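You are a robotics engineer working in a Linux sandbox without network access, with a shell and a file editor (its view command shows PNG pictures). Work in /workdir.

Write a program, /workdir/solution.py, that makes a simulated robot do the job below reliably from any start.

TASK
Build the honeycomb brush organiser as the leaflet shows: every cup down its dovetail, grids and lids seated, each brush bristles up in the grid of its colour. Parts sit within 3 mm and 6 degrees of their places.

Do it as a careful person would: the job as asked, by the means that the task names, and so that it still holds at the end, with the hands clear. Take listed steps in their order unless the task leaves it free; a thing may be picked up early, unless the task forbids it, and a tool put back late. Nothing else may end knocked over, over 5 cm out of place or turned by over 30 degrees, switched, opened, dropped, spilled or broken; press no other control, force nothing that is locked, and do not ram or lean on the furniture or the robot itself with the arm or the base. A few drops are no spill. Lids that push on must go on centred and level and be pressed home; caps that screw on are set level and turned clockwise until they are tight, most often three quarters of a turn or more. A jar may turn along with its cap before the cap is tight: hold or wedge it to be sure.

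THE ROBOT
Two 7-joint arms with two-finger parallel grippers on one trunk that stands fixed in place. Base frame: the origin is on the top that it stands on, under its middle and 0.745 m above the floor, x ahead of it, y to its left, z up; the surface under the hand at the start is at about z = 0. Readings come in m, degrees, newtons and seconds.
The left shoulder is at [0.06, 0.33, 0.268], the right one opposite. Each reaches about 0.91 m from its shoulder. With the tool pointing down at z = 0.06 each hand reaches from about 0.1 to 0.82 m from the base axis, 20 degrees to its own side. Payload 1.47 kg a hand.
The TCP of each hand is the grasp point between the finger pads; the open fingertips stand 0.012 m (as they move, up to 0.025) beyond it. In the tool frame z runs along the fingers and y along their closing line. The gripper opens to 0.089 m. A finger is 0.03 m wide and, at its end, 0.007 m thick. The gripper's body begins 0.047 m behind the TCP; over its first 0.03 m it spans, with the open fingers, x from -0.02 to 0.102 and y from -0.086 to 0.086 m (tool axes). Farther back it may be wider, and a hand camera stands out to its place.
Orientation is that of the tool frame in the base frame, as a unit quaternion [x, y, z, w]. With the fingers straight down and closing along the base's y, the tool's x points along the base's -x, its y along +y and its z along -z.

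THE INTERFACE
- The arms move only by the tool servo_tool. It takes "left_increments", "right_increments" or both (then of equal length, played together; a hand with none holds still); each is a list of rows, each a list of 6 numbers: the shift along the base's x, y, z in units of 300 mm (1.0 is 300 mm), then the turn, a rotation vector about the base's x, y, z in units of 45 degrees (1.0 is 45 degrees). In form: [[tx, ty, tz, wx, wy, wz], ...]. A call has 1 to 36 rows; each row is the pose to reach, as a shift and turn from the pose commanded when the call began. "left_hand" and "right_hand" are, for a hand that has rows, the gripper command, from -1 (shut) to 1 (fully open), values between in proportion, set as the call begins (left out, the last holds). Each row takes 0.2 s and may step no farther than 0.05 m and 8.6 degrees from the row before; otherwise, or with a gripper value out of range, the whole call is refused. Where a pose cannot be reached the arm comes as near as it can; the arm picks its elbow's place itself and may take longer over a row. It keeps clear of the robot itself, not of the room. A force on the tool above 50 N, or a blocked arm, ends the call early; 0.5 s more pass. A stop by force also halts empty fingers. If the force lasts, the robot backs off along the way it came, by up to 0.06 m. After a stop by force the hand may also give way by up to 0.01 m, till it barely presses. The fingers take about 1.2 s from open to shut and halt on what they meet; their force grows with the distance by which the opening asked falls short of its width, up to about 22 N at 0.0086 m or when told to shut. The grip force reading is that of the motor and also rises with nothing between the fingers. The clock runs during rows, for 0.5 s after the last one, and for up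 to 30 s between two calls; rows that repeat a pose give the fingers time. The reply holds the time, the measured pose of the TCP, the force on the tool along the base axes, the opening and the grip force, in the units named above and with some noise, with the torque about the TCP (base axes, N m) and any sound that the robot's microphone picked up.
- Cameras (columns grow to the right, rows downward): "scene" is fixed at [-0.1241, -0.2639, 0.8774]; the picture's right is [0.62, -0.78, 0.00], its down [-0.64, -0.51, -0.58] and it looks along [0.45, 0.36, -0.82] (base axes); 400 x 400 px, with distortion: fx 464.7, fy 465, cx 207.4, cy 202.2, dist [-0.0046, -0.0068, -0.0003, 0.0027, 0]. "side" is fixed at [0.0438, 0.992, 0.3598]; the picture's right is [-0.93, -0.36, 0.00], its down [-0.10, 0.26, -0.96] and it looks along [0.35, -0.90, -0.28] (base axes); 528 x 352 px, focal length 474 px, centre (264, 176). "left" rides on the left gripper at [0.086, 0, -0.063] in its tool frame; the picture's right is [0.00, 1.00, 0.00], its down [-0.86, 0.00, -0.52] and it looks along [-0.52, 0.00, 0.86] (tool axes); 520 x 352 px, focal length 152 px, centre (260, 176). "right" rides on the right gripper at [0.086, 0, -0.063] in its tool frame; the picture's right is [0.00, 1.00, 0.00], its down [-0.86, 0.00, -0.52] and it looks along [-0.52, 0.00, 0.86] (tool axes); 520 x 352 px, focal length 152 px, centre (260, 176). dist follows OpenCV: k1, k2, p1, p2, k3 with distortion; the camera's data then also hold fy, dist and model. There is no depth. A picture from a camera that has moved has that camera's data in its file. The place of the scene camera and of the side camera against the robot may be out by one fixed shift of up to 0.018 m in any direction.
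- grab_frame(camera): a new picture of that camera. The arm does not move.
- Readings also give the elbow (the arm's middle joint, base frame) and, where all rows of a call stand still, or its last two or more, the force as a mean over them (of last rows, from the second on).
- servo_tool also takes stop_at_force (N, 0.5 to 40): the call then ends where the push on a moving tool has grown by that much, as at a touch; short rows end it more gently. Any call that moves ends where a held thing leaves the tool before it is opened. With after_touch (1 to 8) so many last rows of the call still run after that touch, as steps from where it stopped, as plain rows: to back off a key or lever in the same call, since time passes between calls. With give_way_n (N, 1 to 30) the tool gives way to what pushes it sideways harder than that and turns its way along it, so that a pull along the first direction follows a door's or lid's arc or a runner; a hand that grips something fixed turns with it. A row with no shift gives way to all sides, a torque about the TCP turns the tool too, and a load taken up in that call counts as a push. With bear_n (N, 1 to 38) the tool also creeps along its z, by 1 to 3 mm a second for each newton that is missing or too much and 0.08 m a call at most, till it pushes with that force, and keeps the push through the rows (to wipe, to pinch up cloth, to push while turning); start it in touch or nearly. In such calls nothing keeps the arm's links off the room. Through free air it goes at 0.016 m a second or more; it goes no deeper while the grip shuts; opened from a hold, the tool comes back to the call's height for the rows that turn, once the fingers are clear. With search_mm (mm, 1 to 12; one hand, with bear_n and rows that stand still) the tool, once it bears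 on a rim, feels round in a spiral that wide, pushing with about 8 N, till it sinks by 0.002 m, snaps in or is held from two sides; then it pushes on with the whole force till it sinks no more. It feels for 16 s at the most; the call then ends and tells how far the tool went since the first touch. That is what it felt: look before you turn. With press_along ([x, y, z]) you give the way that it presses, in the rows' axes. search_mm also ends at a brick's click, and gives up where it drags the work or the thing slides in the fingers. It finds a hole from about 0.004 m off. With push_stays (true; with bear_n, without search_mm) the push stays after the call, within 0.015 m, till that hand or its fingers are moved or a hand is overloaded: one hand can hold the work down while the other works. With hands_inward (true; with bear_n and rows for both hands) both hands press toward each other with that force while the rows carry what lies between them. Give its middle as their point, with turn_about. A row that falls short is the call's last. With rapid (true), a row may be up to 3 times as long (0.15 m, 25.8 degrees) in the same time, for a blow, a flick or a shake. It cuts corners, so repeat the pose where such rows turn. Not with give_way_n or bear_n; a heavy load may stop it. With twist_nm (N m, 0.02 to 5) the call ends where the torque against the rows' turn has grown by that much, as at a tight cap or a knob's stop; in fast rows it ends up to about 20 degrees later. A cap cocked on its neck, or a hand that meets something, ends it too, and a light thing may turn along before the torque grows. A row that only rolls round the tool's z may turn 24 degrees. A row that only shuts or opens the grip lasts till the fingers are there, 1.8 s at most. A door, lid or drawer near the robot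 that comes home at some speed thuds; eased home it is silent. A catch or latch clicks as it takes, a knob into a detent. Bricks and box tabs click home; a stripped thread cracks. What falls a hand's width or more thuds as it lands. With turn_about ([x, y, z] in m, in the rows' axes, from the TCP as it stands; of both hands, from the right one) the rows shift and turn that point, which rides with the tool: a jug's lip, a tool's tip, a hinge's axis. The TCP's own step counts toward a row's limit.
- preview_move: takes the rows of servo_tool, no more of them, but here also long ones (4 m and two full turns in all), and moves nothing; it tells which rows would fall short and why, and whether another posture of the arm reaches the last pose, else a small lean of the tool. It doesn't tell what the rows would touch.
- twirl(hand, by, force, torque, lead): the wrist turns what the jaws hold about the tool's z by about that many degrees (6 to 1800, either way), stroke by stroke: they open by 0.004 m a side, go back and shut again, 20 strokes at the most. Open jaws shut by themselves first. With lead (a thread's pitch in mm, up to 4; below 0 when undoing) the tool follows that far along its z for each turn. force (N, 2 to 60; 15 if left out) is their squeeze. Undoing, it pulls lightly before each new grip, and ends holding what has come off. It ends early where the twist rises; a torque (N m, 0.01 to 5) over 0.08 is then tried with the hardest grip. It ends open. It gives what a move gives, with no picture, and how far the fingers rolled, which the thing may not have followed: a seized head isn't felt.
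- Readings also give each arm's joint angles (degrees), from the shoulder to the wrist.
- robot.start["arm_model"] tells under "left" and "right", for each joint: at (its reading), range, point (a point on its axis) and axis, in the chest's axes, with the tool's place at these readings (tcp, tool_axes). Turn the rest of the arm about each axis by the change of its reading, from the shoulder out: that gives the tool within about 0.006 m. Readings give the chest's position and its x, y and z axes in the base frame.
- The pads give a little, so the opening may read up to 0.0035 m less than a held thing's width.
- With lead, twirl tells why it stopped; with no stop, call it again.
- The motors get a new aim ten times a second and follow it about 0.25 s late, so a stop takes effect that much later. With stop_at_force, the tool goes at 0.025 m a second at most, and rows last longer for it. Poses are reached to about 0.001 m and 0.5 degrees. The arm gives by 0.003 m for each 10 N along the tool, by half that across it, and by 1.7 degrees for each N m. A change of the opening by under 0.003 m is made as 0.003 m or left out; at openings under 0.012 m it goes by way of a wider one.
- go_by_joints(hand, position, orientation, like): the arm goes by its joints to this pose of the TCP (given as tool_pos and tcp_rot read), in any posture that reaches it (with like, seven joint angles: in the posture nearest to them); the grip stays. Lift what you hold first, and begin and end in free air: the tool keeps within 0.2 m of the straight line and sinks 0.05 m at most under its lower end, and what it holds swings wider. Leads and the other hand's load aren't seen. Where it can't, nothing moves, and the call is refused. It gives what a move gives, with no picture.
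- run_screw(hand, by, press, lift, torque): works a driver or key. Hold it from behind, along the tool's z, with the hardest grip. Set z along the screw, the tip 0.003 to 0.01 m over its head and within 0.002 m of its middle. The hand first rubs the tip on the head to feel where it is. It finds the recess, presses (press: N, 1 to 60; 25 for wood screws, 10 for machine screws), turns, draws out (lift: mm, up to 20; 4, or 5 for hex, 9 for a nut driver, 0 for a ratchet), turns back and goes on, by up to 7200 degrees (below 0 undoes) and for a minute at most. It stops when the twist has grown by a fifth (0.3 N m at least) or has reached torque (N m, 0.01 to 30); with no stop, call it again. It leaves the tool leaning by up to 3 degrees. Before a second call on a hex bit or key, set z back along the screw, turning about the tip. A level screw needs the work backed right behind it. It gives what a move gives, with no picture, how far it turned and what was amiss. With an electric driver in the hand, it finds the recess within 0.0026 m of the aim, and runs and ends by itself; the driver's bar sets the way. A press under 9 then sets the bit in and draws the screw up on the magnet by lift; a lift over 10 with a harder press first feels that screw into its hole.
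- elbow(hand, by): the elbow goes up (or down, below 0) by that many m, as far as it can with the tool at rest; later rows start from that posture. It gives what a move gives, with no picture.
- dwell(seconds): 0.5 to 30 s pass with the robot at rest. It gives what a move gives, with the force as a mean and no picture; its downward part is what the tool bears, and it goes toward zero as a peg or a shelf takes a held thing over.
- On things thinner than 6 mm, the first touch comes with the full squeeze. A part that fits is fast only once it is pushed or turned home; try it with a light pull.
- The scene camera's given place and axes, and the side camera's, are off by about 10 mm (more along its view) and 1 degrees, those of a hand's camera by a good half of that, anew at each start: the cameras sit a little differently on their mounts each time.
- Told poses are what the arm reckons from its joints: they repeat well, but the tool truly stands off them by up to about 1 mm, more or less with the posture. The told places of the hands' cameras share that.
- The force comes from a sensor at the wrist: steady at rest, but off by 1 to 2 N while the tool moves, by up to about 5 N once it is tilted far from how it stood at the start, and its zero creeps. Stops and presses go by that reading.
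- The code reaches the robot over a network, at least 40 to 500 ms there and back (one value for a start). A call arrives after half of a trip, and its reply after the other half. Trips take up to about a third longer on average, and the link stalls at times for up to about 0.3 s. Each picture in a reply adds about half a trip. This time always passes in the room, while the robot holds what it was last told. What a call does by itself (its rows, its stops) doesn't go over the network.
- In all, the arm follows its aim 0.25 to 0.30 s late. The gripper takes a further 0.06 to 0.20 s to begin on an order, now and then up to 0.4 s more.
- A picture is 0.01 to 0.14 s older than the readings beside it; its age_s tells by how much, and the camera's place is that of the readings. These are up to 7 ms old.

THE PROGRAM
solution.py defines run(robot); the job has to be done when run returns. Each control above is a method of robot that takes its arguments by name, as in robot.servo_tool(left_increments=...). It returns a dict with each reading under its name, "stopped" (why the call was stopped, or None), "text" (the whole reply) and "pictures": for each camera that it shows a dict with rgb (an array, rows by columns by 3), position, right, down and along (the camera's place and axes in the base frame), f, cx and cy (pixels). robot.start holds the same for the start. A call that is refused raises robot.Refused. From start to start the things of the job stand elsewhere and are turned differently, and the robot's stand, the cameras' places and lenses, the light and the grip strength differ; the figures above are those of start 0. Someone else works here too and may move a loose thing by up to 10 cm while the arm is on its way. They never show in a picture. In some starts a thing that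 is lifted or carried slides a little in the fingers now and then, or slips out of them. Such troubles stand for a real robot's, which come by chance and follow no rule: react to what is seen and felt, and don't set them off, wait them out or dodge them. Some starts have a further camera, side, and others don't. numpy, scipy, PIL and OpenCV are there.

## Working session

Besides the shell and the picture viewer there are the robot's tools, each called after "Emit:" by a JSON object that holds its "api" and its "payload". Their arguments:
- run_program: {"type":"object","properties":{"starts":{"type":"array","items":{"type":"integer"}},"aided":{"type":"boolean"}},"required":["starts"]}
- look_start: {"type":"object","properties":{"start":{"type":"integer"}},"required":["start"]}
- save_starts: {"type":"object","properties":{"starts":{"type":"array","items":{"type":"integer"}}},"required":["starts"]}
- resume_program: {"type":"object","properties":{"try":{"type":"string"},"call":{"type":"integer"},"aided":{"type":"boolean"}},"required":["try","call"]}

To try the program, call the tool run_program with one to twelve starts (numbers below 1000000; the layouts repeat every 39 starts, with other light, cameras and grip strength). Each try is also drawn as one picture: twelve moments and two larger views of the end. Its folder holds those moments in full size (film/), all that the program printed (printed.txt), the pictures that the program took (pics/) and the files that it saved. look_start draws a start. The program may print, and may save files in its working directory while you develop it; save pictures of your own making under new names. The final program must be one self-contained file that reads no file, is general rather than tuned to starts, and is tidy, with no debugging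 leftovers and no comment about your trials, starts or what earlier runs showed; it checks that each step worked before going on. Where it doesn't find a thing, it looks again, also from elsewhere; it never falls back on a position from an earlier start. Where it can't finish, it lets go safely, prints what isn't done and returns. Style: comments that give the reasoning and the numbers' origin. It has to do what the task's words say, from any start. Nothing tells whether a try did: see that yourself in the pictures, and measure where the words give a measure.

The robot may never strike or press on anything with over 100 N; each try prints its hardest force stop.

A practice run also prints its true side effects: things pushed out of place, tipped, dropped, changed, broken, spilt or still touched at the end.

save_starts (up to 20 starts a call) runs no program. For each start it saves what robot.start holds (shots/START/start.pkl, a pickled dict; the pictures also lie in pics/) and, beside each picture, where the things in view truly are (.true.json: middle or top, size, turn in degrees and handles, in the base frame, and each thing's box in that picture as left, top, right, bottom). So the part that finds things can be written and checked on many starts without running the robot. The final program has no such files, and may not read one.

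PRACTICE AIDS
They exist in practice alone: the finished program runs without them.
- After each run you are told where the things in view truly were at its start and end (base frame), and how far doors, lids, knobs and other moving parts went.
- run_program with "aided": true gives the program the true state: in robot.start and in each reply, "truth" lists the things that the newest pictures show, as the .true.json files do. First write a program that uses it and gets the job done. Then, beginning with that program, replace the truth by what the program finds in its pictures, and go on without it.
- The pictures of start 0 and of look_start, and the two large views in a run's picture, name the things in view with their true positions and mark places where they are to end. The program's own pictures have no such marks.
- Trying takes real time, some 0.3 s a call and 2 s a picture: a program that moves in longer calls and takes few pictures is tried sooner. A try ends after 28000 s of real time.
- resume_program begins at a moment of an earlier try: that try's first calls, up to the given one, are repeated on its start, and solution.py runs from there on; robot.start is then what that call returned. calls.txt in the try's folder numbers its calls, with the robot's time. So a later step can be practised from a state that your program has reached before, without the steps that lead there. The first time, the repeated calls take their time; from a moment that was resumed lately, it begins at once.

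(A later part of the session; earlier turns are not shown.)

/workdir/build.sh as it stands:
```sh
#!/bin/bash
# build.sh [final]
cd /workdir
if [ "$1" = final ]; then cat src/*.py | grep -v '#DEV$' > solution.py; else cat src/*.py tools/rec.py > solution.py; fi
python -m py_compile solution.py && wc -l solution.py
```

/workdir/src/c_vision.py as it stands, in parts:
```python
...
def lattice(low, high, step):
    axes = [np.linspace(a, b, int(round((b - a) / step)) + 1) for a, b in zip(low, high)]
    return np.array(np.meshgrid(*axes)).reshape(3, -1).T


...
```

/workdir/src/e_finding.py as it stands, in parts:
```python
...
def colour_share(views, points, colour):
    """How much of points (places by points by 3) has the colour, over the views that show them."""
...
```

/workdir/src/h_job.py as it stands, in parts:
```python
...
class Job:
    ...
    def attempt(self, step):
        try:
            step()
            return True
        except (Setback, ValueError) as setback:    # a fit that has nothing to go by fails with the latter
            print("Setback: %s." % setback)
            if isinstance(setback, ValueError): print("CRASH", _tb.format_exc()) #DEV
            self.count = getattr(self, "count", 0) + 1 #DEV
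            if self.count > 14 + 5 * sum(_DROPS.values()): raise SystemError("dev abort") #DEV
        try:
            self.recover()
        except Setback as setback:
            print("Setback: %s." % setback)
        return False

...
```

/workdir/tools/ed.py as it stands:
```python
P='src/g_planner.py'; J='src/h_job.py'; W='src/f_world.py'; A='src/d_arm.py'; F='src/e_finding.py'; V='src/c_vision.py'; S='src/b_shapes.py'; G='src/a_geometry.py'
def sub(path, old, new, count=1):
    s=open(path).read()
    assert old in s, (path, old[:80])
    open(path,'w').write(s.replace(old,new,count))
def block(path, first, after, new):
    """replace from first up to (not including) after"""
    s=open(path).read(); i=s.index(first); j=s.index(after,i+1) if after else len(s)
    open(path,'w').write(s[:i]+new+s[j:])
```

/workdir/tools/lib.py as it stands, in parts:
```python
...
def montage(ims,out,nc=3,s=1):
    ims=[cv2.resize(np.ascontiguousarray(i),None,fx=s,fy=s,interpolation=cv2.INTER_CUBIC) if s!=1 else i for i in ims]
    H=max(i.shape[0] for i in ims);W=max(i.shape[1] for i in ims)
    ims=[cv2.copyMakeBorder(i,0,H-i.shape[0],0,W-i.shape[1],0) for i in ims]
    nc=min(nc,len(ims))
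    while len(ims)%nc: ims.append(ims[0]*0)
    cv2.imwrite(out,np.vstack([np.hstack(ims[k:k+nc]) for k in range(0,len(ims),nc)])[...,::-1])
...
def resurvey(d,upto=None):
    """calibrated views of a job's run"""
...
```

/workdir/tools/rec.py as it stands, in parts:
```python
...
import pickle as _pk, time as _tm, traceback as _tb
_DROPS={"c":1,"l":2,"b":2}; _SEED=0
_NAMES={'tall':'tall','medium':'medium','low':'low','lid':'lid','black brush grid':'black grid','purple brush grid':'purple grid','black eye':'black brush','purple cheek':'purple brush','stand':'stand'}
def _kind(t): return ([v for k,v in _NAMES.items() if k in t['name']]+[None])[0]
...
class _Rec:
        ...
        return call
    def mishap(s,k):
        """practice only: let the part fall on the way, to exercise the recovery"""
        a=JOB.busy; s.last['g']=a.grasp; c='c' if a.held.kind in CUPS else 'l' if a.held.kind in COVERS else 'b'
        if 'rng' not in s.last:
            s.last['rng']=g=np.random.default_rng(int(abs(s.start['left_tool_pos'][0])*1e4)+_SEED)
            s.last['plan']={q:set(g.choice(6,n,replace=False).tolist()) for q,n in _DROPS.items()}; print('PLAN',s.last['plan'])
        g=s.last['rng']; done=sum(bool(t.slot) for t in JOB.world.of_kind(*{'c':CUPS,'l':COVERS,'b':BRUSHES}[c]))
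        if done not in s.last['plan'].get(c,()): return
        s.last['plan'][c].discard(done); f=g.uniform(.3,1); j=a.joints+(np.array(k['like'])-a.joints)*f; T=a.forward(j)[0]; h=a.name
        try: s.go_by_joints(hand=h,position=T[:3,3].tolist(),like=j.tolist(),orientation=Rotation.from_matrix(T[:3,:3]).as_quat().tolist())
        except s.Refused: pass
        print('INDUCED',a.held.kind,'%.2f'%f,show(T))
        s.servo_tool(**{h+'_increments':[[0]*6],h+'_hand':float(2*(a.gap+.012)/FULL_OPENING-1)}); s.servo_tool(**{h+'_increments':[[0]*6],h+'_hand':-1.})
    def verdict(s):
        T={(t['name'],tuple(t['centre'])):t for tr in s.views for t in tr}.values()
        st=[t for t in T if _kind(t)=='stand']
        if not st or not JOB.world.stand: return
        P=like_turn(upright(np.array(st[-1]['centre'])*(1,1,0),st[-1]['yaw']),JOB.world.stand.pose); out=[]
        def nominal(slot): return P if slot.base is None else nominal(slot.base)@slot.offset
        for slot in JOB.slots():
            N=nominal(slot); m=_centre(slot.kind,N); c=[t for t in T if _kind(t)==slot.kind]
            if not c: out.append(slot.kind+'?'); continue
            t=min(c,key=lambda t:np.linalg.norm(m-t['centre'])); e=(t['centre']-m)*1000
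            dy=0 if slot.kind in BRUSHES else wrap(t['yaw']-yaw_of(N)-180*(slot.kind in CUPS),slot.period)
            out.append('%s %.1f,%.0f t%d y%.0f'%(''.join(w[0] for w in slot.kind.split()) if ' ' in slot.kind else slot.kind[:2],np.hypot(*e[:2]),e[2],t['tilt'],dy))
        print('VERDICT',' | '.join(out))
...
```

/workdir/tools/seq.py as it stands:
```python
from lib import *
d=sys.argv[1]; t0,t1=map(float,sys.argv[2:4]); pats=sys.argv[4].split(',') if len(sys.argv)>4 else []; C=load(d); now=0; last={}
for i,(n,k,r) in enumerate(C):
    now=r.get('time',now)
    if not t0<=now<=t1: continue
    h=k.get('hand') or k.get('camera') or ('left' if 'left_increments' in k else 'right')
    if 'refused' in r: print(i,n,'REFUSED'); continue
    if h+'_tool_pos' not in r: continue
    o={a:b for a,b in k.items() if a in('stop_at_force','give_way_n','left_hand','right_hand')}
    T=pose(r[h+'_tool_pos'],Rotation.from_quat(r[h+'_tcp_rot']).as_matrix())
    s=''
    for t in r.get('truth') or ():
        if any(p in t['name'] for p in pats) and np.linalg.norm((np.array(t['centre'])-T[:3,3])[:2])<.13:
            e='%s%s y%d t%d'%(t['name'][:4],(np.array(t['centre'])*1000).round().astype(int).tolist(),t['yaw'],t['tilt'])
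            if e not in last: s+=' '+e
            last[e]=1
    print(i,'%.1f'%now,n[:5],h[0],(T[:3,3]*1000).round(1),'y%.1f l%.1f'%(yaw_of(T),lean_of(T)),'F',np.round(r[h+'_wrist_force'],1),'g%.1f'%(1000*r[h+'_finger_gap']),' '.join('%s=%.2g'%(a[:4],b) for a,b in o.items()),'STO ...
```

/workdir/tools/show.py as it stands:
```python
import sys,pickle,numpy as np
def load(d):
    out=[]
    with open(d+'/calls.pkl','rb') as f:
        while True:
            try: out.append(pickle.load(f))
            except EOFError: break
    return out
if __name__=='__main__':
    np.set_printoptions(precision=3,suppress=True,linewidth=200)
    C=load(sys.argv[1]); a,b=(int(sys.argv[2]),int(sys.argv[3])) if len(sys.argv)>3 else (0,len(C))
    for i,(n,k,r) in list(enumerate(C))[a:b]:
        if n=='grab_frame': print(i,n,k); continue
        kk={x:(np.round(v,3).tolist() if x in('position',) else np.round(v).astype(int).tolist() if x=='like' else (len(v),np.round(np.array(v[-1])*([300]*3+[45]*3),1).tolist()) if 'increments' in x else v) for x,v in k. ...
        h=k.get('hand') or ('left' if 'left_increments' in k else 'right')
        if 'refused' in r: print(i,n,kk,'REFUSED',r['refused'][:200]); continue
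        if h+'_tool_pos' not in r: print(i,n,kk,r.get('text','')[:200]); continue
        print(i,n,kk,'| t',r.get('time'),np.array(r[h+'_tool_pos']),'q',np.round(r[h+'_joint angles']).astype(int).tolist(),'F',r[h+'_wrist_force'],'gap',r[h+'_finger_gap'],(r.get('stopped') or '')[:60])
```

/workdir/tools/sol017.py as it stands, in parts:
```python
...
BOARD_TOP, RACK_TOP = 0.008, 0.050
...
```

```bash
cd /workdir && grep "^588 world" runs/024_start17/printed.txt | tr ';' '\n' | grep "lid\|missing"; sed -n '/^662 PICK/,/^719 PICK/p' runs/024_start17/printed.txt | grep -v "travel\|hub\|  free\|sight" | cut -c1-130 | tail -14; ./py tools/seq.py runs/024_start17 619 720 "hexagon lid" | grep "hexa\|STOP" | cut -c1-200 | head -30; sed -n 133,215p src/e_finding.py
```

```text
 lid(0.219 -0.297 0.009 y31 t1)
 lid(0.300 -0.243 0.009 y32 t1)
 lid(0.235 -0.186 0.008 y33 t1)
 medium(0.254 0.034 0.012 y117 t0)[[0, -24, -30, -30, -30, -30], [-30, -30, -30, -30, -30, -30]] missing ['lid']
697 held lid d(0.1 0.2 -0.2|0.1 0.3 -1.6) TRUE(1.3 -0.3 -0.7 t4/0.1)
697 base 0.43 46 d(-1.0 2.3 -0.0|0.0 0.0 -1.6) TRUE(-1.2 -0.9 -0.0 t0/0.0)
699 held lid d(-0.0 0.3 -0.2|-0.0 0.1 -1.6) TRUE(1.4 -0.8 -0.7 t3/0.7)
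699 base 0.48 49 d(0.3 -1.5 0.0|-0.0 -0.0 1.2) TRUE(-2.7 -0.4 -0.0 t0/0.0)
Setback: something is in the way of the lid.
705 held lid d(0.4 0.1 0.1|0.1 1.3 -1.3) TRUE(2.0 -0.9 -1.2 t4/1.0)
705 base 0.78 54 d(0.5 -0.1 -0.0|-0.0 0.0 0.0) TRUE(0.4 -0.2 0.0 t0/0.0)
707 held lid d(0.3 0.1 0.1|0.1 1.1 -1.2) TRUE(1.4 -0.3 -1.2 t3/0.3)
707 base 0.70 51 d(-0.3 0.1 0.0|-0.0 0.0 -0.2) TRUE(0.2 -0.1 0.0 t0/0.0)
711 entry [ 0. -0.  0.] d(-0.6 -0.2 0.6|0.3 0.1 0.5) [-1.1 -0.5 -0.8]
713 lower 5 d(-0.0 -0.1 -0.8|0.3 -0.1 0.4) [-0.8  0.1  0.6]
714 lower 12 d(0.3 -0.4 -0.9|0.4 0.1 0.5) [-1.8  1.2  4.5]
719 seated? lid 0.70 48 d(-0.9 -1.3 1.5|0.2 0.2 1.0) home 0.65 d(0.2 -1.2 0.0|0.0 -0.0 0.2)
719 PICK lid (0.300 -0.243 0.009 y32 t1) left grasp (-0.003 0.006 0.042 y120 t15) cost 0.5 0.0 0.5  to (0.203 0.036 0.051 y-122 t0
403 620.6 servo l [172.2  83.3 132.2] y90.0 l0.5 F [-0.9 -0.2 -1. ] g14.8    hexa[182, 78, 75] y-68 t4 hexa[172, 85, 106] y-124 t3
405 622.1 servo l [172.7  82.8 128.6] y90.0 l0.5 F [-1.  -0.3 -0.5] g14.8 stop=5 STOP  hexa[182, 77, 75] y-68 t4 hexa[173, 84, 102] y-124 t2
406 622.9 servo l [172.6  82.7 128.6] y90.0 l0.2 F [-1.  -0.5 -0.4] g14.8 left=-1   hexa[173, 85, 102] y-124 t2
407 624.3 servo l [172.9  82.3 169.4] y90.0 l0.2 F [-1.  -0.3 -1. ] g14.8    hexa[173, 84, 143] y-124 t2
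408 625.3 go_by l [177.6  84.3 168.8] y90.0 l0.2 F [-0.9 -0.1 -1.1] g14.8    hexa[178, 86, 142] y-124 t2
411 627.1 servo l [172.6  83.3 131.6] y-53.1 l0.3 F [-0.9 -0.1 -0.9] g14.8    hexa[173, 85, 105] y-124 t2
413 628.5 servo l [172.9  82.6 128.4] y-53.1 l0.3 F [-1.1 -0.1 -0.4] g14.8 stop=5 STOP  hexa[182, 77, 75] y-67 t4
415 630.8 servo l [172.5  83.  169.2] y-53.1 l0.3 F [-0.8 -0.2 -1.1] g14.8    hexa[173, 85, 143] y-124 t2
416 631.7 go_by l [178.4  83.7 169.9] y-53.1 l0.3 F [-0.9 -0.3 -1.1] g14.8    hexa[179, 86, 143] y-124 t2
419 633.6 servo l [172.1  84.4 131. ] y-90.0 l0.2 F [-1.  -0.2 -1.1] g14.8    hexa[172, 86, 105] y-122 t2
421 634.9 servo l [172.   82.4 130. ] y72.1 l1.6 F [-0.9  0.1 -0.9] g14.8    hexa[172, 85, 104] y-124 t0
423 636.3 servo l [173.1  81.9 134.8] y95.0 l1.9 F [-0.9 -0.1 -1.1] g14.8    hexa[173, 84, 109] y-125 t0
425 637.9 servo l [173.4  80.9 128.6] y95.0 l1.9 F [-1.2  0.1 -0.3] g14.8 stop=5 STOP  hexa[174, 83, 102] y-125 t0
427 640.1 servo l [173.5  81.2 171.4] y95.0 l1.9 F [-0.8 -0.2 -1.1] g14.8    hexa[174, 84, 145] y-125 t0
428 642.1 go_by l [175.3  81.2 171.3] y22.6 l1.8 F [-0.9 -0.3 -1.2] g14.8    hexa[178, 82, 145] y175 t0
431 644.0 servo l [170.   84.4 133.8] y11.4 l1.2 F [-0.9 -0.2 -1.1] g14.8    hexa[172, 85, 108] y175 t1
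433 645.6 servo l [170.4  83.7 128.6] y11.4 l1.2 F [-1.2  0.1 -0.3] g14.8 stop=5 STOP  hexa[182, 76, 75] y-66 t4 hexa[173, 84, 102] y175 t1
435 647.8 servo l [170.4  84.1 170.6] y11.4 l1.2 F [-0.9 -0.1 -1.1] g14.8    hexa[173, 85, 144] y175 t1
436 651.9 go_by l [407.4  86.2 170.9] y47.9 l1.1 F [-0.9 -0.4 -0.5] g14.8    hexa[409, 88, 145] y-165 t1
438 655.0 servo l [410.2  87.3  66.2] y25.1 l1.1 F [-0.8 -0.2 -0.8] g14.8    hexa[412, 89, 40] y-165 t1
439 657.5 servo l [410.   86.8  40.3] y25.1 l1.1 F [-0.7 -0.4 -0.4] g14.8 stop=3 STOP  hexa[412, 88, 14] y-165 t1
440 659.0 servo l [410.   86.8  40.3] y25.1 l1.1 F [-0.7 -0.3 -0.6] g20.8 left=-0.53   hexa[412, 88, 14] y-165 t0
453 677.1 servo l [414.2  88.7 170.2] y144.9 l2.3 F [-0.9 -0.1 -0.6] g14.8    hexa[412, 87, 144] y-165 t0
454 678.7 go_by l [177.9  86.2 169.5] y-180.0 l0.2 F [-0.7 -0.3 -0.6] g14.8    hexa[177, 85, 144] y175 t2
457 680.6 servo l [175.   87.  132.2] y136.4 l0.6 F [-0.8 -0.3 -0.6] g14.8    hexa[173, 86, 106] y176 t1
459 682.0 servo l [170.8  86.4 132.3] y102.7 l0.7 F [-0.8 -0.2 -0.6] g14.8    hexa[169, 86, 106] y178 t1
461 683.5 servo l [170.6  86.1 127.6] y102.7 l0.7 F [-1.  -0.2  0.1] g14.8 stop=5 STOP  hexa[182, 75, 75] y-65 t4 hexa[169, 85, 102] y178 t2
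463 685.8 servo l [170.5  86.9 168.9] y102.7 l0.7 F [-0.7 -0.3 -0.9] g14.8    hexa[169, 86, 143] y178 t2
464 689.0 go_by l [177.3  82.1 169.4] y-0.0 l0.8 F [-0.7 -0.3 -0.7] g14.8    hexa[177, 84, 143] y57 t2
467 690.9 servo l [171.   83.7 133.1] y104.3 l1.3 F [-0.8 -0.3 -1. ] g14.8    hexa[171, 85, 107] y57 t4
    """Loose cups are fitted without their rail, whose side is judged afterwards."""
    return PLAIN_CUPS.get(kind, SHAPES[kind])


def guesses(kind, fallen, views, low, high, is_taken, most):
    """Rough poses at which the pictures suggest a cup or cover of this kind, the likeliest first."""
    shape, (anchor, heights, turns, paint) = fitting_shape(kind), ways_to_rest(kind, fallen)
    step = 0.004 if fallen and kind in CUPS else 0.003
    cells = {}
    for height in heights:
        places = lattice((*low, height), (*high, height), step)
        for colour, points in paint.items():
            places = places[colour_share(views, places[:, None] + points - UP * anchor, colour) > 0.45]
        for place in places[~is_taken(places)]:
            cells.setdefault(tuple(place // 0.07), []).append(place)
    found = []
    # Which edges are in sight, and where an outline runs, is worked out once for each cell of places.
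    for places in map(np.array, cells.values()):
        middle = places.mean(axis=0)

        def marks_for(view, turn):
            eye = turn.T @ (view.camera[:3, 3] - middle) + UP * anchor
            marks = shape.edges(eye)
            marks = marks[np.abs(marks[:, 2] - anchor) < (0.03 if kind in CUPS and not fallen else 0.07)]
            return marks[~shape.hides(eye, marks[:, :3])] - (0, 0, anchor, 0, 0, 0, 0)

        scores, best = search(marks_for, turns, places, nearest(views, middle, 4))
        found += [(scores[k], *places[k], best[k]) for k in peaks(scores, places, 0.012, 3)]
    found = np.array(found).reshape(-1, 5)
    return [pose(found[k, 1:4], turns[int(found[k, 4])]) @ shift(z=-anchor)
            for k in peaks(found[:, 0], found[:, 1:4], 0.012, most)]


def brush_guesses(kind, fallen, views, low, high, is_taken, most):
    """The same for a brush: a straight rod of the handle's colour that runs into a ferrule."""
    anchor, colour = 0.085, COLOUR[kind]
    axes = np.array([turn[:, 2] for turn in attitudes(range(0, 101, 5) if fallen else [0], 5, [0])])
    found = [np.zeros((0, 7))]
    for height in np.arange(0.005, 0.13, 0.003) if fallen else [anchor + BOARD_TOP]:
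        places = lattice((*low, height), (*high, height), 0.003 if fallen else 0.002)
        places = places[colour_share(views, places[:, None], colour) > (0.6 if fallen else 0.4)]
        places = places[~is_taken(places)]
        above_table = axes[np.minimum(height - axes[:, 2] * anchor, height + axes[:, 2] * 0.07) > -0.002]
        for some in np.array_split(places, len(places) * len(above_table) // 30000 + 1):
            rods = np.hstack([np.repeat(some, len(above_table), axis=0), np.tile(above_table, (len(some), 1))])
            for along, shade in ((-0.02, colour), (0.018, colour), (np.mean(FERRULE) - anchor, "warm")):
                rods = rods[colour_share(views, (rods[:, :3] + along * rods[:, 3:])[:, None], shade) > 0.4]
            score, total = np.zeros(len(rods)), np.full(len(rods), 2.0)
            for view in views if len(rods) else ():
                aside = np.cross(rods[:, 3:], rods[:, :3] - view.camera[:3, 3])
                aside *= HANDLE / np.linalg.norm(aside, axis=1, keepdims=True)
                marks = np.stack([np.column_stack([along * rods[:, 3:] + side * aside, rods[:, 3:], np.ones(len(rods))])
                                  for along in np.linspace(-0.03, 0.05, 8) for side in (-1, 1)], axis=1)
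                agreement, weight = sweep(view, marks, rods[:, :3], 1.0)
                score, total = score + agreement * view.nearness(rods[:, :3]), total + weight * view.nearness(rods[:, :3])
            found.append(np.column_stack([score / total, rods]))
    found = np.vstack(found)
    return [pose(found[k, 1:4], turn_onto(UP, found[k, 4:])) @ shift(z=-anchor)
            for k in peaks(found[:, 0], found[:, 1:4], 0.012, most)]


def either_end(kind, place):
    """A cup's pose, and that of one that takes up the same room with foot and mouth exchanged."""
    return place, place @ shift(z=CUP_HEIGHT[kind]) @ spin(x=180)


def look_alikes(kind, place):
    """Poses that a rough search cannot tell from place."""
    if kind in CUPS:
        return [end @ spin(z=roll) for end in either_end(kind, place) for roll in range(0, 60, 15 if lies(place) else 60)]
    return [place, place @ spin(z=60)] if "grid" in kind else [place]


def best_fit(kind, place, views, others):
    """The best of the look-alikes; a toppled cup more likely leans mouth up, which settles a near tie."""
    shape = fitting_shape(kind)
    views = nearest(views, apply(place, shape.middle), 6)
    fits = [refine(shape, alike, views, others) for alike in look_alikes(kind, place)]
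    fit = max(fits, key=lambda fit: fit.support + 0.02 * fit.pose[2, 2])
    fit = refine(shape, fit.pose, views, others, spans=NARROW)
    fit.likeness = likeness(kind, fit.pose, views, others) if views else 0
    return fit
```

```bash
cd /workdir && grep -A12 "^INDUCED lid 0.86" runs/024_start8/printed.txt | grep " world" | head -1 | tr ';' '\n' | grep "lid\|missing\|rack\|leaflet"; for t in $(grep -B12 "no grasp fits a lid" runs/024_start8/printed.txt | grep " world" | cut -d' ' -f1 | head -40 | tr '\n' ' '); do echo -n "$t:"; grep "^$t world" runs/024_start8/printed.txt | head -1| tr ';' '\n' | grep "lid" | awk '$3<0.04 || $5!~/t[012]\)/' | tr -d '\n'; echo; done | cut -c1-150 | head -20; ./py - <<'EOF'
from lib import *
d='runs/024_start8'; C,A,V,stand=resurvey(d); ims=[]
seen={}
for v in V:
    for t in C[v.n][2].get('truth') or ():
        if 'lid' in t['name'] and v.t>600: seen.setdefault((tuple(t['centre']),t['tilt']),v.t)
print([(k,round(t)) for k,t in seen.items() if k[0][2]<.05])
for t in (2366,2360,2355):
    v=min(V,key=lambda v:abs(v.t-t)); ims.append(v.rgb)
fin=cv2.imread(sorted(glob.glob(d+'/film/*'))[-1])[...,::-1]
ims.append(cv2.resize(fin,(520,352)))
montage(ims,'v/a.png',2,1.3)
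EOF
```

```text
 leaflet(0.512 0.128 -0.001 y-4 t29)
 rack(0.386 -0.208 0.000 y2 t0)
 lid(0.369 0.180 0.073 y-94 t0)
 lid(0.312 -0.233 0.008 y31 t0)
 lid(0.319 0.103 0.051 y-94 t0)
 low(0.322 0.155 0.012 y-34 t0)[[0, -22, -25, -21, -19, -21], [-30, -30, -30, -30, -30, -30]] missing ['lid']
820: lid(0.442 -0.196 0.047 y-163 t93) missing []
866: lid(0.442 -0.196 0.047 y-163 t93) missing []
895: lid(0.532 -0.040 0.047 y-115 t52) missing []
895: lid(0.532 -0.040 0.047 y-115 t52) missing []
895: lid(0.532 -0.040 0.047 y-115 t52) missing []
895: lid(0.532 -0.040 0.047 y-115 t52) missing []
895: lid(0.532 -0.040 0.047 y-115 t52) missing []
895: lid(0.532 -0.040 0.047 y-115 t52) missing []
895: lid(0.532 -0.040 0.047 y-115 t52) missing []
1718: lid(0.532 -0.040 0.047 y-115 t52)
1753: lid(0.452 -0.163 0.012 y-150 t75) missing []
1804: black brush(0.399 0.149 0.015 y-93 t0) missing ['lid']
2018: lid(0.447 -0.185 0.029 y172 t75) missing []
2057: black brush(0.399 0.149 0.015 y-93 t0) missing ['lid']
3136: lid(0.443 -0.138 0.021 y-175 t93) missing []
3178: lid(0.443 -0.138 0.021 y-175 t93) missing []
3208: lid(0.445 -0.259 0.006 y-175 t73) missing []
[]
```

View /workdir/v/a.png

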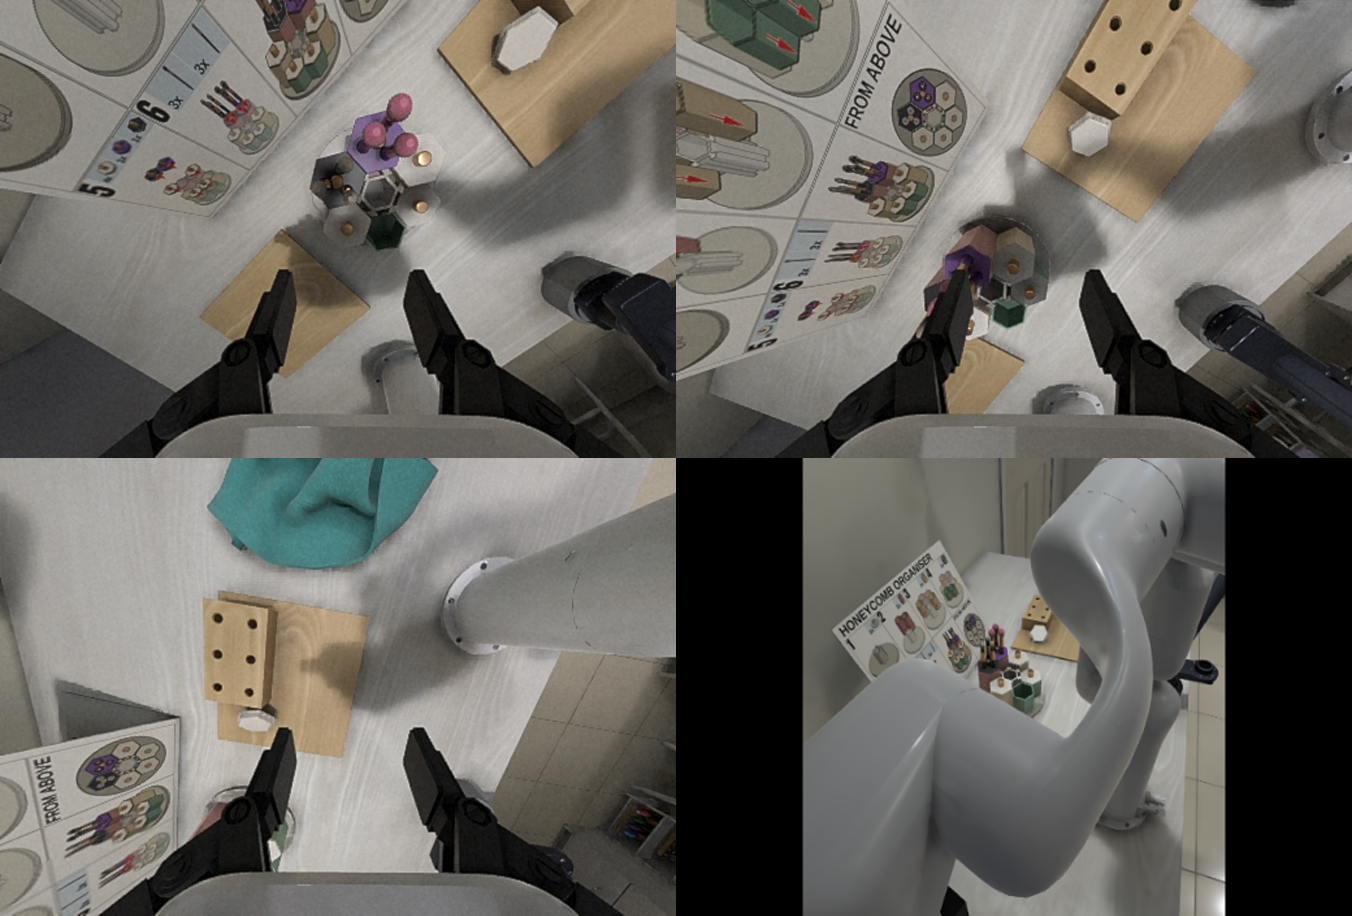

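```bash
cd /workdir && ./py - <<'EOF'
from ed import *
import re
s=open('tools/rec.py').read()
s=s.replace('_DROPS={"c":1,"l":2,"b":2}; _SEED=0\n','')
s=re.sub(r"            if name=='go_by_joints' and _DROPS.*\n",'',s)
s=s[:s.index('    def mishap')]+s[s.index('    def verdict'):]
open('tools/rec.py','w').write(s)
sub(J,"14 + 5 * sum(_DROPS.values())","22")
EOF
grep -c "mishap\|_DROPS" tools/rec.py src/h_job.py; ./build.sh; sed -n 1,60p src/c_vision.py; ./py - <<'EOF'
from lib import *
ims=[]
for d in ['024_start8','024_start10','024_start13','024_start17','023_start32','023_start25','023_start4','022_start9','022_start16','022_start21','022_start22','022_start33']:
    C,A,V,stand=resurvey('runs/'+d); V=[v for v in V if v.t<V[0].t+85][:22]
    P=lattice((.08,-.46,BOARD_TOP),(.6,.82,BOARD_TOP),.005); ny=len(np.unique(P[:,1])); nx=len(P)//ny
    w=colour_share(V,P[:,None],'warm'); b=colour_share(V,P[:,None]*(1,1,0),'white')
    ix=((P[:,0]-.08)/.005).round().astype(int); iy=((P[:,1]+.46)/.005).round().astype(int)
    im=np.zeros((ix.max()+1,iy.max()+1,3),np.uint8); im[ix,iy,0]=255*w; im[ix,iy,1]=255*(w>.5); im[ix,iy,2]=160*(b>.7)
    ims.append(im[::-1,::-1])
montage(ims,'v/a.png',3,1.8)
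EOF
```

```text
tools/rec.py:0
src/h_job.py:0
2520 solution.py


# ----------------------------------------------------------------------------
# Vision: a thing is found by laying its shape over the edges in the pictures.
# ----------------------------------------------------------------------------
# Colours against the table's white, in logarithms so that shade changes only the last trait:
# the range of hue (0 is red, 90 blue), of its strength, and of lightness.
ANY = (-180, 180)
PALETTE = {"pink": ((-35, 18), (0.13, 2), ANY), "tan": ((-75, -45), (0.1, 0.42), ANY),
           "green": ((-168, -95), (0.08, 2), ANY), "purple": ((15, 80), (0.18, 2), ANY),
           "copper": ((-66, -35), (0.3, 2), ANY), "warm": ((-75, -25), (0.12, 2), ANY),
           "white": (ANY, (0, 0.1), (-0.85, 2)), "dark grey": (ANY, (0, 0.2), (-4, -0.35)),
           "black": (ANY, (0, 0.35), (-4, -0.8))}


def with_even_blur(rgb):
    """A picture smoothed against grain, or sharpened, to a blur of 0.75 pixels; lenses range from 0.3 to 1.1.

    Its own blur shows in how much a further one flattens its strongest edges.
    """
    rgb = np.float32(rgb)
    fine, coarse = (np.hypot(*np.gradient(cv2.GaussianBlur(rgb.mean(axis=2), (0, 0), blur))) for blur in (0.5, 1.5))
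    crest = (coarse >= np.percentile(coarse, 98)) & (coarse >= 0.97 * ndimage.maximum_filter(coarse, 3))
    ratio = max(1.3, np.median(ndimage.maximum_filter(fine, 3)[crest] / (coarse[crest] + 1e-6)))
    excess = max(0, (1.5 ** 2 - (0.5 * ratio) ** 2) / (ratio ** 2 - 1)) - 0.75 ** 2
    soft = cv2.GaussianBlur(rgb, (0, 0), np.sqrt(abs(excess)) + 1e-3)
    return soft if excess < 0 else np.maximum(2 * rgb - soft, 0)


class View:
    """One picture of a hand camera."""

    def __init__(self, picture, arm):
        axes = np.array([picture["right"], picture["down"], picture["along"]]).T
        self.told = pose(picture["position"], Rotation.from_matrix(axes).as_matrix())
        self.tool = self.told @ inverse(MOUNT)
        self.arm, self.hand = arm, hand_shape(arm.gap)
        self.rgb = np.ascontiguousarray(picture["rgb"], np.uint8)
        self.focal = float(picture["f"])
        self.centre = np.array([picture["cx"], picture["cy"]]) - 0.5   # pixel middles lie on whole numbers
        self.size = np.array(self.rgb.shape[1::-1])
        self.fields = {}

    @property
    def camera(self):
        return self.told @ self.arm.camera_error

    @property
    def tones(self):
        """The picture for finding edges; the root makes those in shade count like those in light."""
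        return self.cached("tones", lambda: 16 * np.sqrt(with_even_blur(self.rgb) + 8))

    def cached(self, key, make):
        if key not in self.fields:
            self.fields[key] = make()
        return self.fields[key]

    def pixels(self, points):
        """Where points, given in the camera's frame, lie in the picture."""
        return points[..., :2] / np.maximum(points[..., 2:], 1e-3) * self.focal + self.centre
```

View /workdir/v/a.png

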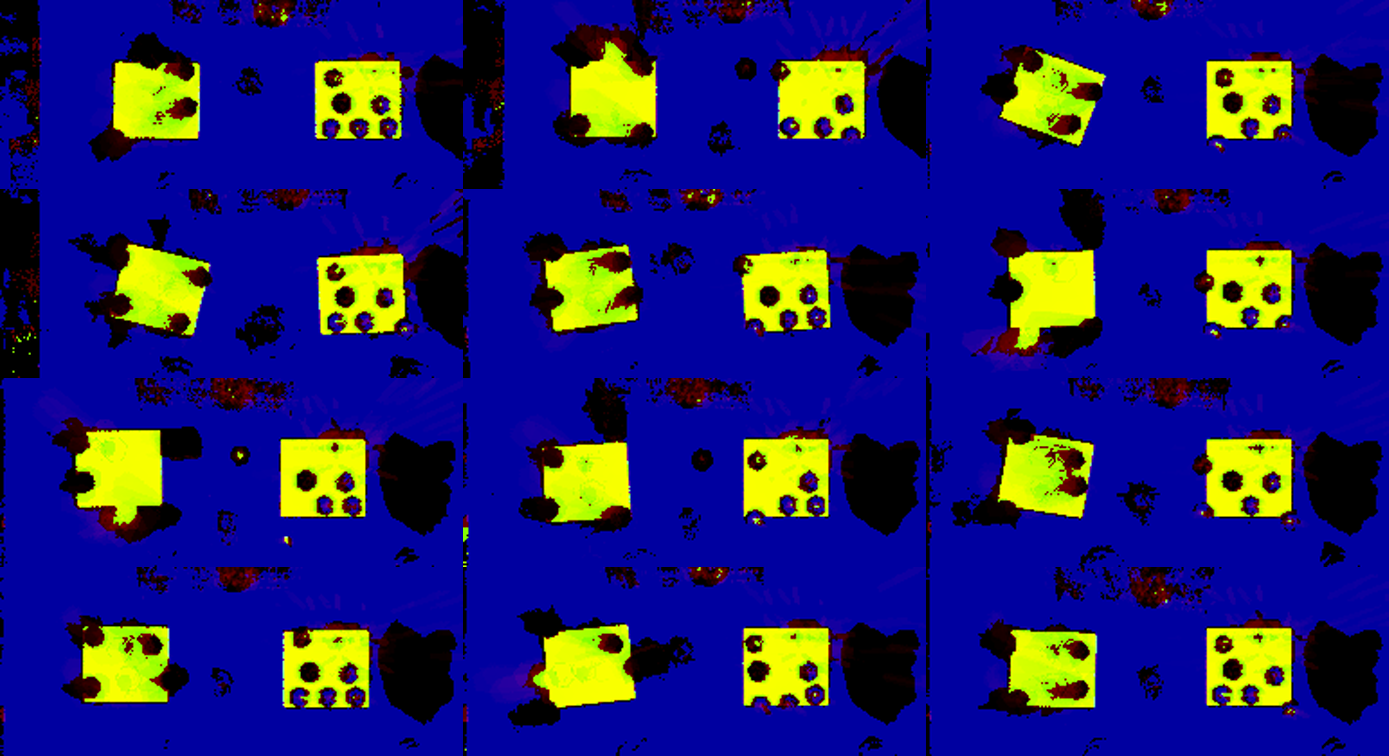

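```bash
cd /workdir && cp -r src src_bak_024 && sed -n 150,312p src/b_shapes.py && grep -n "^def search" -B26 -A26 src/c_vision.py
```

```text
    shape.solid(polygon(0.088, 6), 0, PLATE_TOP - 0.002)
    for angle in range(0, 360, 60):
        face = turned(slot, angle)
        for a, b, count in zip(face, face[1:], (2, 1, 4, 1, 2)):
            shape.line([*a, HUB_TOP], [*b, HUB_TOP], count, 1.0 if count != 2 else 0.6)
        shape.posts(face[[1, 4]], PLATE_TOP, HUB_TOP, 4, 0.6)
        shape.solid(turned(rectangle(bore, back, -0.0113, 0.0113), angle), PLATE_TOP, HUB_TOP)
        shape.solid(np.vstack([face[3:], turned(slot[1:3], angle + 60)]), PLATE_TOP, HUB_TOP)
    shape.wall(hexagon(FLAT), PLATE_TOP, HUB_TOP)
    shape.wall(hexagon(bore), HUB_TOP - 0.001, HUB_TOP)
    for radius in (0.09, 0.075, 0.06, 0.045):
        shape.wall(polygon(radius, 24), PLATE_TOP - 0.001, PLATE_TOP, 0.01)
    return shape.done()


RAIL = np.array([(FLAT, -0.0044), (0.0317, -0.0078), (0.0317, 0.0078), (FLAT, 0.0044)])
RAIL_TOP = 0.042


def add_rail(shape):
    for a, b, count in zip(RAIL, RAIL[1:], (1, 4, 1)):
        shape.line([*a, RAIL_TOP], [*b, RAIL_TOP], count)
    shape.posts(RAIL[1:3], 0.002, RAIL_TOP, 7)
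    shape.solid(RAIL, 0.002, RAIL_TOP)
    shape.wall(RAIL, 0.0, RAIL_TOP)
    return shape


def cup_shape(kind):
    """A cup's body, alike from all six sides. A 1.5 mm chamfer runs round its foot."""
    shape, height = Shape(), CUP_HEIGHT[kind]
    shape.ring(hexagon(FLAT), height, 5)
    shape.ring(hexagon(MOUTH), height, 5)
    shape.ring(hexagon(FLAT), 0.0015, 4, 0.6)
    shape.ring(hexagon(MOUTH), CUP_FLOOR, 3, 0.5)
    shape.posts(hexagon(FLAT), 0.0015, height, int(height / 0.009))
    for angle in range(0, 360, 60):
        # The walls overlap at the corners, so that no line of sight slips through a seam.
        wall = [(MOUTH, -0.0161), (FLAT, -0.0147), (FLAT, 0.0147), (MOUTH, 0.0161)]
        shape.solid(turned(wall, angle), 0.0015, height)
    shape.solid(hexagon(MOUTH + 0.001), 0, CUP_FLOOR)
    shape.wall(hexagon(FLAT), 0, height)
    for flat in (0.021, 0.014, 0.007):      # no finger is to go into it
        shape.wall(hexagon(flat), height - 0.001, height)
    shape.paint[COLOUR[kind]] = np.array([(*point, z) for point in polygon(0.014, 3) for z in (0.012, height - 0.008)])
    return shape


def cover_shape(kind):
    """A lid or a grid: a plug, a plate and a round knob; a grid has three holes as well."""
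    shape, knob = Shape(), KNOB_RADIUS[kind]
    shape.ring(hexagon(FLAT - 0.0002), LID_TOP, 6)
    shape.ring(hexagon(FLAT - 0.0002), PLUG, 2, 0.3)
    shape.ring(hexagon(0.021), 0, 3, 0.4)
    shape.circle(knob - 0.0003, KNOB_TOP - 0.0003, 12, 0.7)
    shape.circle(knob, LID_TOP, 10, 0.7)
    shape.rods.append((knob, LID_TOP, knob, KNOB_TOP, 3, 0.7))
    for angle in HOLE_ANGLES if kind != "lid" else ():
        shape.circle(HOLE_RADIUS, LID_TOP, 10, 0.8, heading(angle) * HOLE_RING)
    shape.solid(hexagon(FLAT - 0.0002), PLUG, LID_TOP)
    shape.solid(hexagon(0.021), 0, PLUG)
    shape.solid(polygon(knob - 0.0004, 8), LID_TOP, KNOB_TOP - 0.0003)
    shape.wall(hexagon(FLAT), PLUG, LID_TOP)
    shape.wall(hexagon(0.015), LID_TOP - 0.001, LID_TOP)
    shape.wall(hexagon(0.022), 0, 0.001)
    shape.wall(polygon(knob, 10), LID_TOP, KNOB_TOP)
    shape.paint["warm"] = np.array([(0, 0, 0.018), (0, 0, 0.022)])
    shape.paint[COLOUR[kind]] = np.array([(*point, LID_TOP) for point in polygon(0.0195, 6)])
    return shape.done()


FERRULE = (0.112, 0.136)


def brush_shape(kind):
    """A handle with a tapered end, a copper ferrule and an egg-shaped head."""
    shape, head = Shape(), HEAD_RADIUS[kind]
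    profile = [(0.0027, 0.002), (HANDLE, 0.023), (HANDLE, FERRULE[0]), (HANDLE, FERRULE[1]),
               (head, 0.146), (0.9 * head, 0.153)]
    for ((r0, z0), (r1, z1)), count in zip(zip(profile, profile[1:]), (3, 12, 4, 2, 1)):
        shape.rods.append((r0, z0, r1, z1, count, 1.0))
        shape.solid(polygon(min(r0, r1) * 0.98, 6), z0, z1)
        shape.wall(polygon(max(r0, r1), 8), z0, z1, 0.005)
    for z in FERRULE:
        shape.circle(HANDLE, z, 10, 0.7)
    shape.wall(polygon(0.6 * head, 6), BRUSH_LENGTH - 0.001, BRUSH_LENGTH)
    shape.paint["copper"] = np.outer((0.119, 0.124, 0.129), UP)
    shape.paint[COLOUR[kind]] = np.outer((0.07, 0.08, 0.09, 0.1), UP)
    return shape.done()


def leaflet_shape():
    """An A3 board, printed with two rows of four panels. It faces -x."""
    shape, half, height = Shape(), 0.213, 0.305
    for y in (-half, -0.104, 0, 0.104, half):
        shape.line((0, y, 0), (0, y, 0.27), 14)
    for z in (0, 0.14, height):
        shape.line((0, -half, z), (0, half, z), 24)
    for angle in range(0, 360, 15):     # the disc of the view from above
        out, along = heading(angle), heading(angle + 90)
        shape.marks.append([0, 0.046 * out[0] - 0.155, 0.046 * out[1] + 0.064, 0, *along[:2], 1])
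    shape.solid(rectangle(0, 0.02, -half, half), 0, height)
    shape.skin = [(0, y, z) for y in np.linspace(-half, half, 72) for z in np.linspace(0, height, 52)]
    return shape.done()


def prism_shape(outline, z0, z1, step=0.01):
    """A plain obstacle."""
    shape = Shape()
    shape.solid(outline, z0, z1)
    middle = np.mean(outline, axis=0)
    shape.wall(outline, z0, z1, step)
    for share in (0.7, 0.4, 0.1):
        shape.wall(middle + (outline - middle) * share, z1 - 0.001, z1, step)
    return shape.done()


SHAPES = {"stand": stand_shape(), "leaflet": leaflet_shape()}
SHAPES.update({kind: add_rail(cup_shape(kind)).done() for kind in CUPS})
SHAPES.update({kind: cover_shape(kind) for kind in COVERS})
SHAPES.update({kind: brush_shape(kind) for kind in BRUSHES})
PLAIN_CUPS = {kind: cup_shape(kind).done() for kind in CUPS}
RAIL_ALONE = add_rail(Shape()).done()


# ----------------------------------------------------------------------------
# The gripper, in the tool frame.
# ----------------------------------------------------------------------------
FULL_OPENING = 0.089
MOUNT = pose((0.086, 0, -0.063), spin(y=-31.2)[:3, :3] @ spin(z=90)[:3, :3])    # the hand camera as told


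def fingertip(gap):
    """How far the tips stand beyond the TCP: they swing on 55 mm links, from 12 mm (open) to 25 mm."""
    return np.sqrt(0.055 ** 2 - (gap / 2 - 0.009) ** 2) - 0.030


def hand_boxes(gap):
    """The hand as boxes, each [low corner, high corner]. The first four are the fingers."""
    tip, y = fingertip(gap), gap / 2
    one_side = [[(-0.015, y, tip - 0.05), (0.015, y + 0.007, tip)],                      # pad
                [(-0.009, y + 0.007, tip - 0.05), (0.009, y + 0.013, tip - 0.009)],      # its backing
                [(-0.015, y + 0.002, -0.06), (0.015, y + 0.021, tip - 0.046)],           # inner link
                [(-0.009, y + 0.013, -0.06), (0.009, y + 0.034, tip - 0.040)],           # outer link
                [(-0.009, y + 0.030, -0.10), (0.009, y + 0.050, tip - 0.054)]]
    boxes = []
    for low, high in one_side:
        boxes += [[low, high], [(low[0], -high[1], low[2]), (high[0], -low[1], high[2])]]
    boxes += [[(-0.021, -0.05, -0.08), (0.021, 0.05, -0.047)],      # body, widening toward the wrist
              [(-0.038, -0.05, -0.25), (0.038, 0.05, -0.075)],
              [(-0.060, -0.025, -0.13), (-0.030, 0.025, -0.075)],   # box on its back
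              [(0.030, -0.008, -0.125), (0.095, 0.008, -0.065)],    # camera bracket
              [(0.068, -0.020, -0.090), (0.112, 0.020, -0.045)]]    # camera
    return np.array(boxes)


def hand_shape(gap):
    """What the hand hides from its own camera, with 1 mm to spare."""
    shape = Shape()
    for low, high in hand_boxes(gap)[:12] + np.array([-0.001, 0.001])[:, None]:
        shape.solid(rectangle(low[0], high[0], low[1], high[1]), low[2], high[2])
        shape.skin += [low, high]
    return shape.done()
217-    """Settle a rough pose onto the pictures' edges. The slack counts from pivot, a pose in the shape's frame."""
218-    pivot = shift(*shape.middle) if pivot is None else pivot
219-    start, back = place @ pivot, inverse(pivot)
220-    terms = [(view, view.visible_edges(shape, place, others),
221-              lambda x, first=inverse(view.camera) @ start: first @ nudge(x) @ back) for view in views]
222-    return judge(shape, start @ nudge(adjust(terms, slack, spans)) @ back, views, others)
223-
224-
225-def sweep(view, marks, places, blur):
226-    """Lay marks, already turned, at many places of the room: the same marks at all, or its own at each.
227-
228-    Gives for each place the agreement with the picture's edges and the weight of the marks in sight.
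229-    """
230-    back, marks = np.float32(inverse(view.camera)), np.float32(marks)
231-    points, along = (marks[..., k:k + 3] @ back[:3, :3].T for k in (0, 3))
232-    origins = apply(back, np.float32(places))
233-    x, y, z = (origins[:, k, None] + points[..., k] for k in range(3))
234-    z = np.maximum(z, 1e-3)
235-    x, y = x / z, y / z
236-    dx, dy = along[..., 0] - x * along[..., 2], along[..., 1] - y * along[..., 2]
237-    centre = np.float32(view.centre)
238-    found = cv2.remap(view.edge_field(blur), x * view.focal + centre[0], y * view.focal + centre[1], cv2.INTER_LINEAR)
239-    agreement = (found[..., 0] * (dx * dx - dy * dy) + found[..., 1] * 2 * dx * dy) / (dx * dx + dy * dy + 1e-6)
240-    return (agreement * marks[..., 6]).sum(axis=1), (found[..., 2] * marks[..., 6]).sum(axis=1)
241-
242-
243:def search(marks_for, turns, places, views, blur=1.5):
244-    """Try every turn at every place; give each place's best score and the turn that has it.
245-
246-    marks_for(view, turn) gives the marks to try, about the point that is to lie at the place.
247-    Views count the more the nearer they are and the more of the marks they show.
248-    """
249-    scores = np.zeros((len(turns), len(places)), np.float32)
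250-    nearness = [view.nearness(places) for view in views]
251-    for row, turn in zip(scores, turns):
252-        total = np.full(len(places), 2.0, np.float32)     # keeps a few stray marks from scoring high
253-        for view, near in zip(views, nearness):
254-            marks = marks_for(view, turn)
255-            if len(marks) and near.max() > 0.05:
256-                marks = np.hstack([marks[:, :3] @ turn.T, marks[:, 3:6] @ turn.T, marks[:, 6:]])
257-                agreement, weight = sweep(view, marks, places, blur)
258-                row += agreement * near
259-                total += weight * near
260-        row /= total
261-    return scores.max(axis=0), scores.argmax(axis=0)
262-
263-
264-def lattice(low, high, step):
265-    axes = [np.linspace(a, b, int(round((b - a) / step)) + 1) for a, b in zip(low, high)]
266-    return np.array(np.meshgrid(*axes)).reshape(3, -1).T
267-
268-
269-def peaks(scores, places, apart, most):
```

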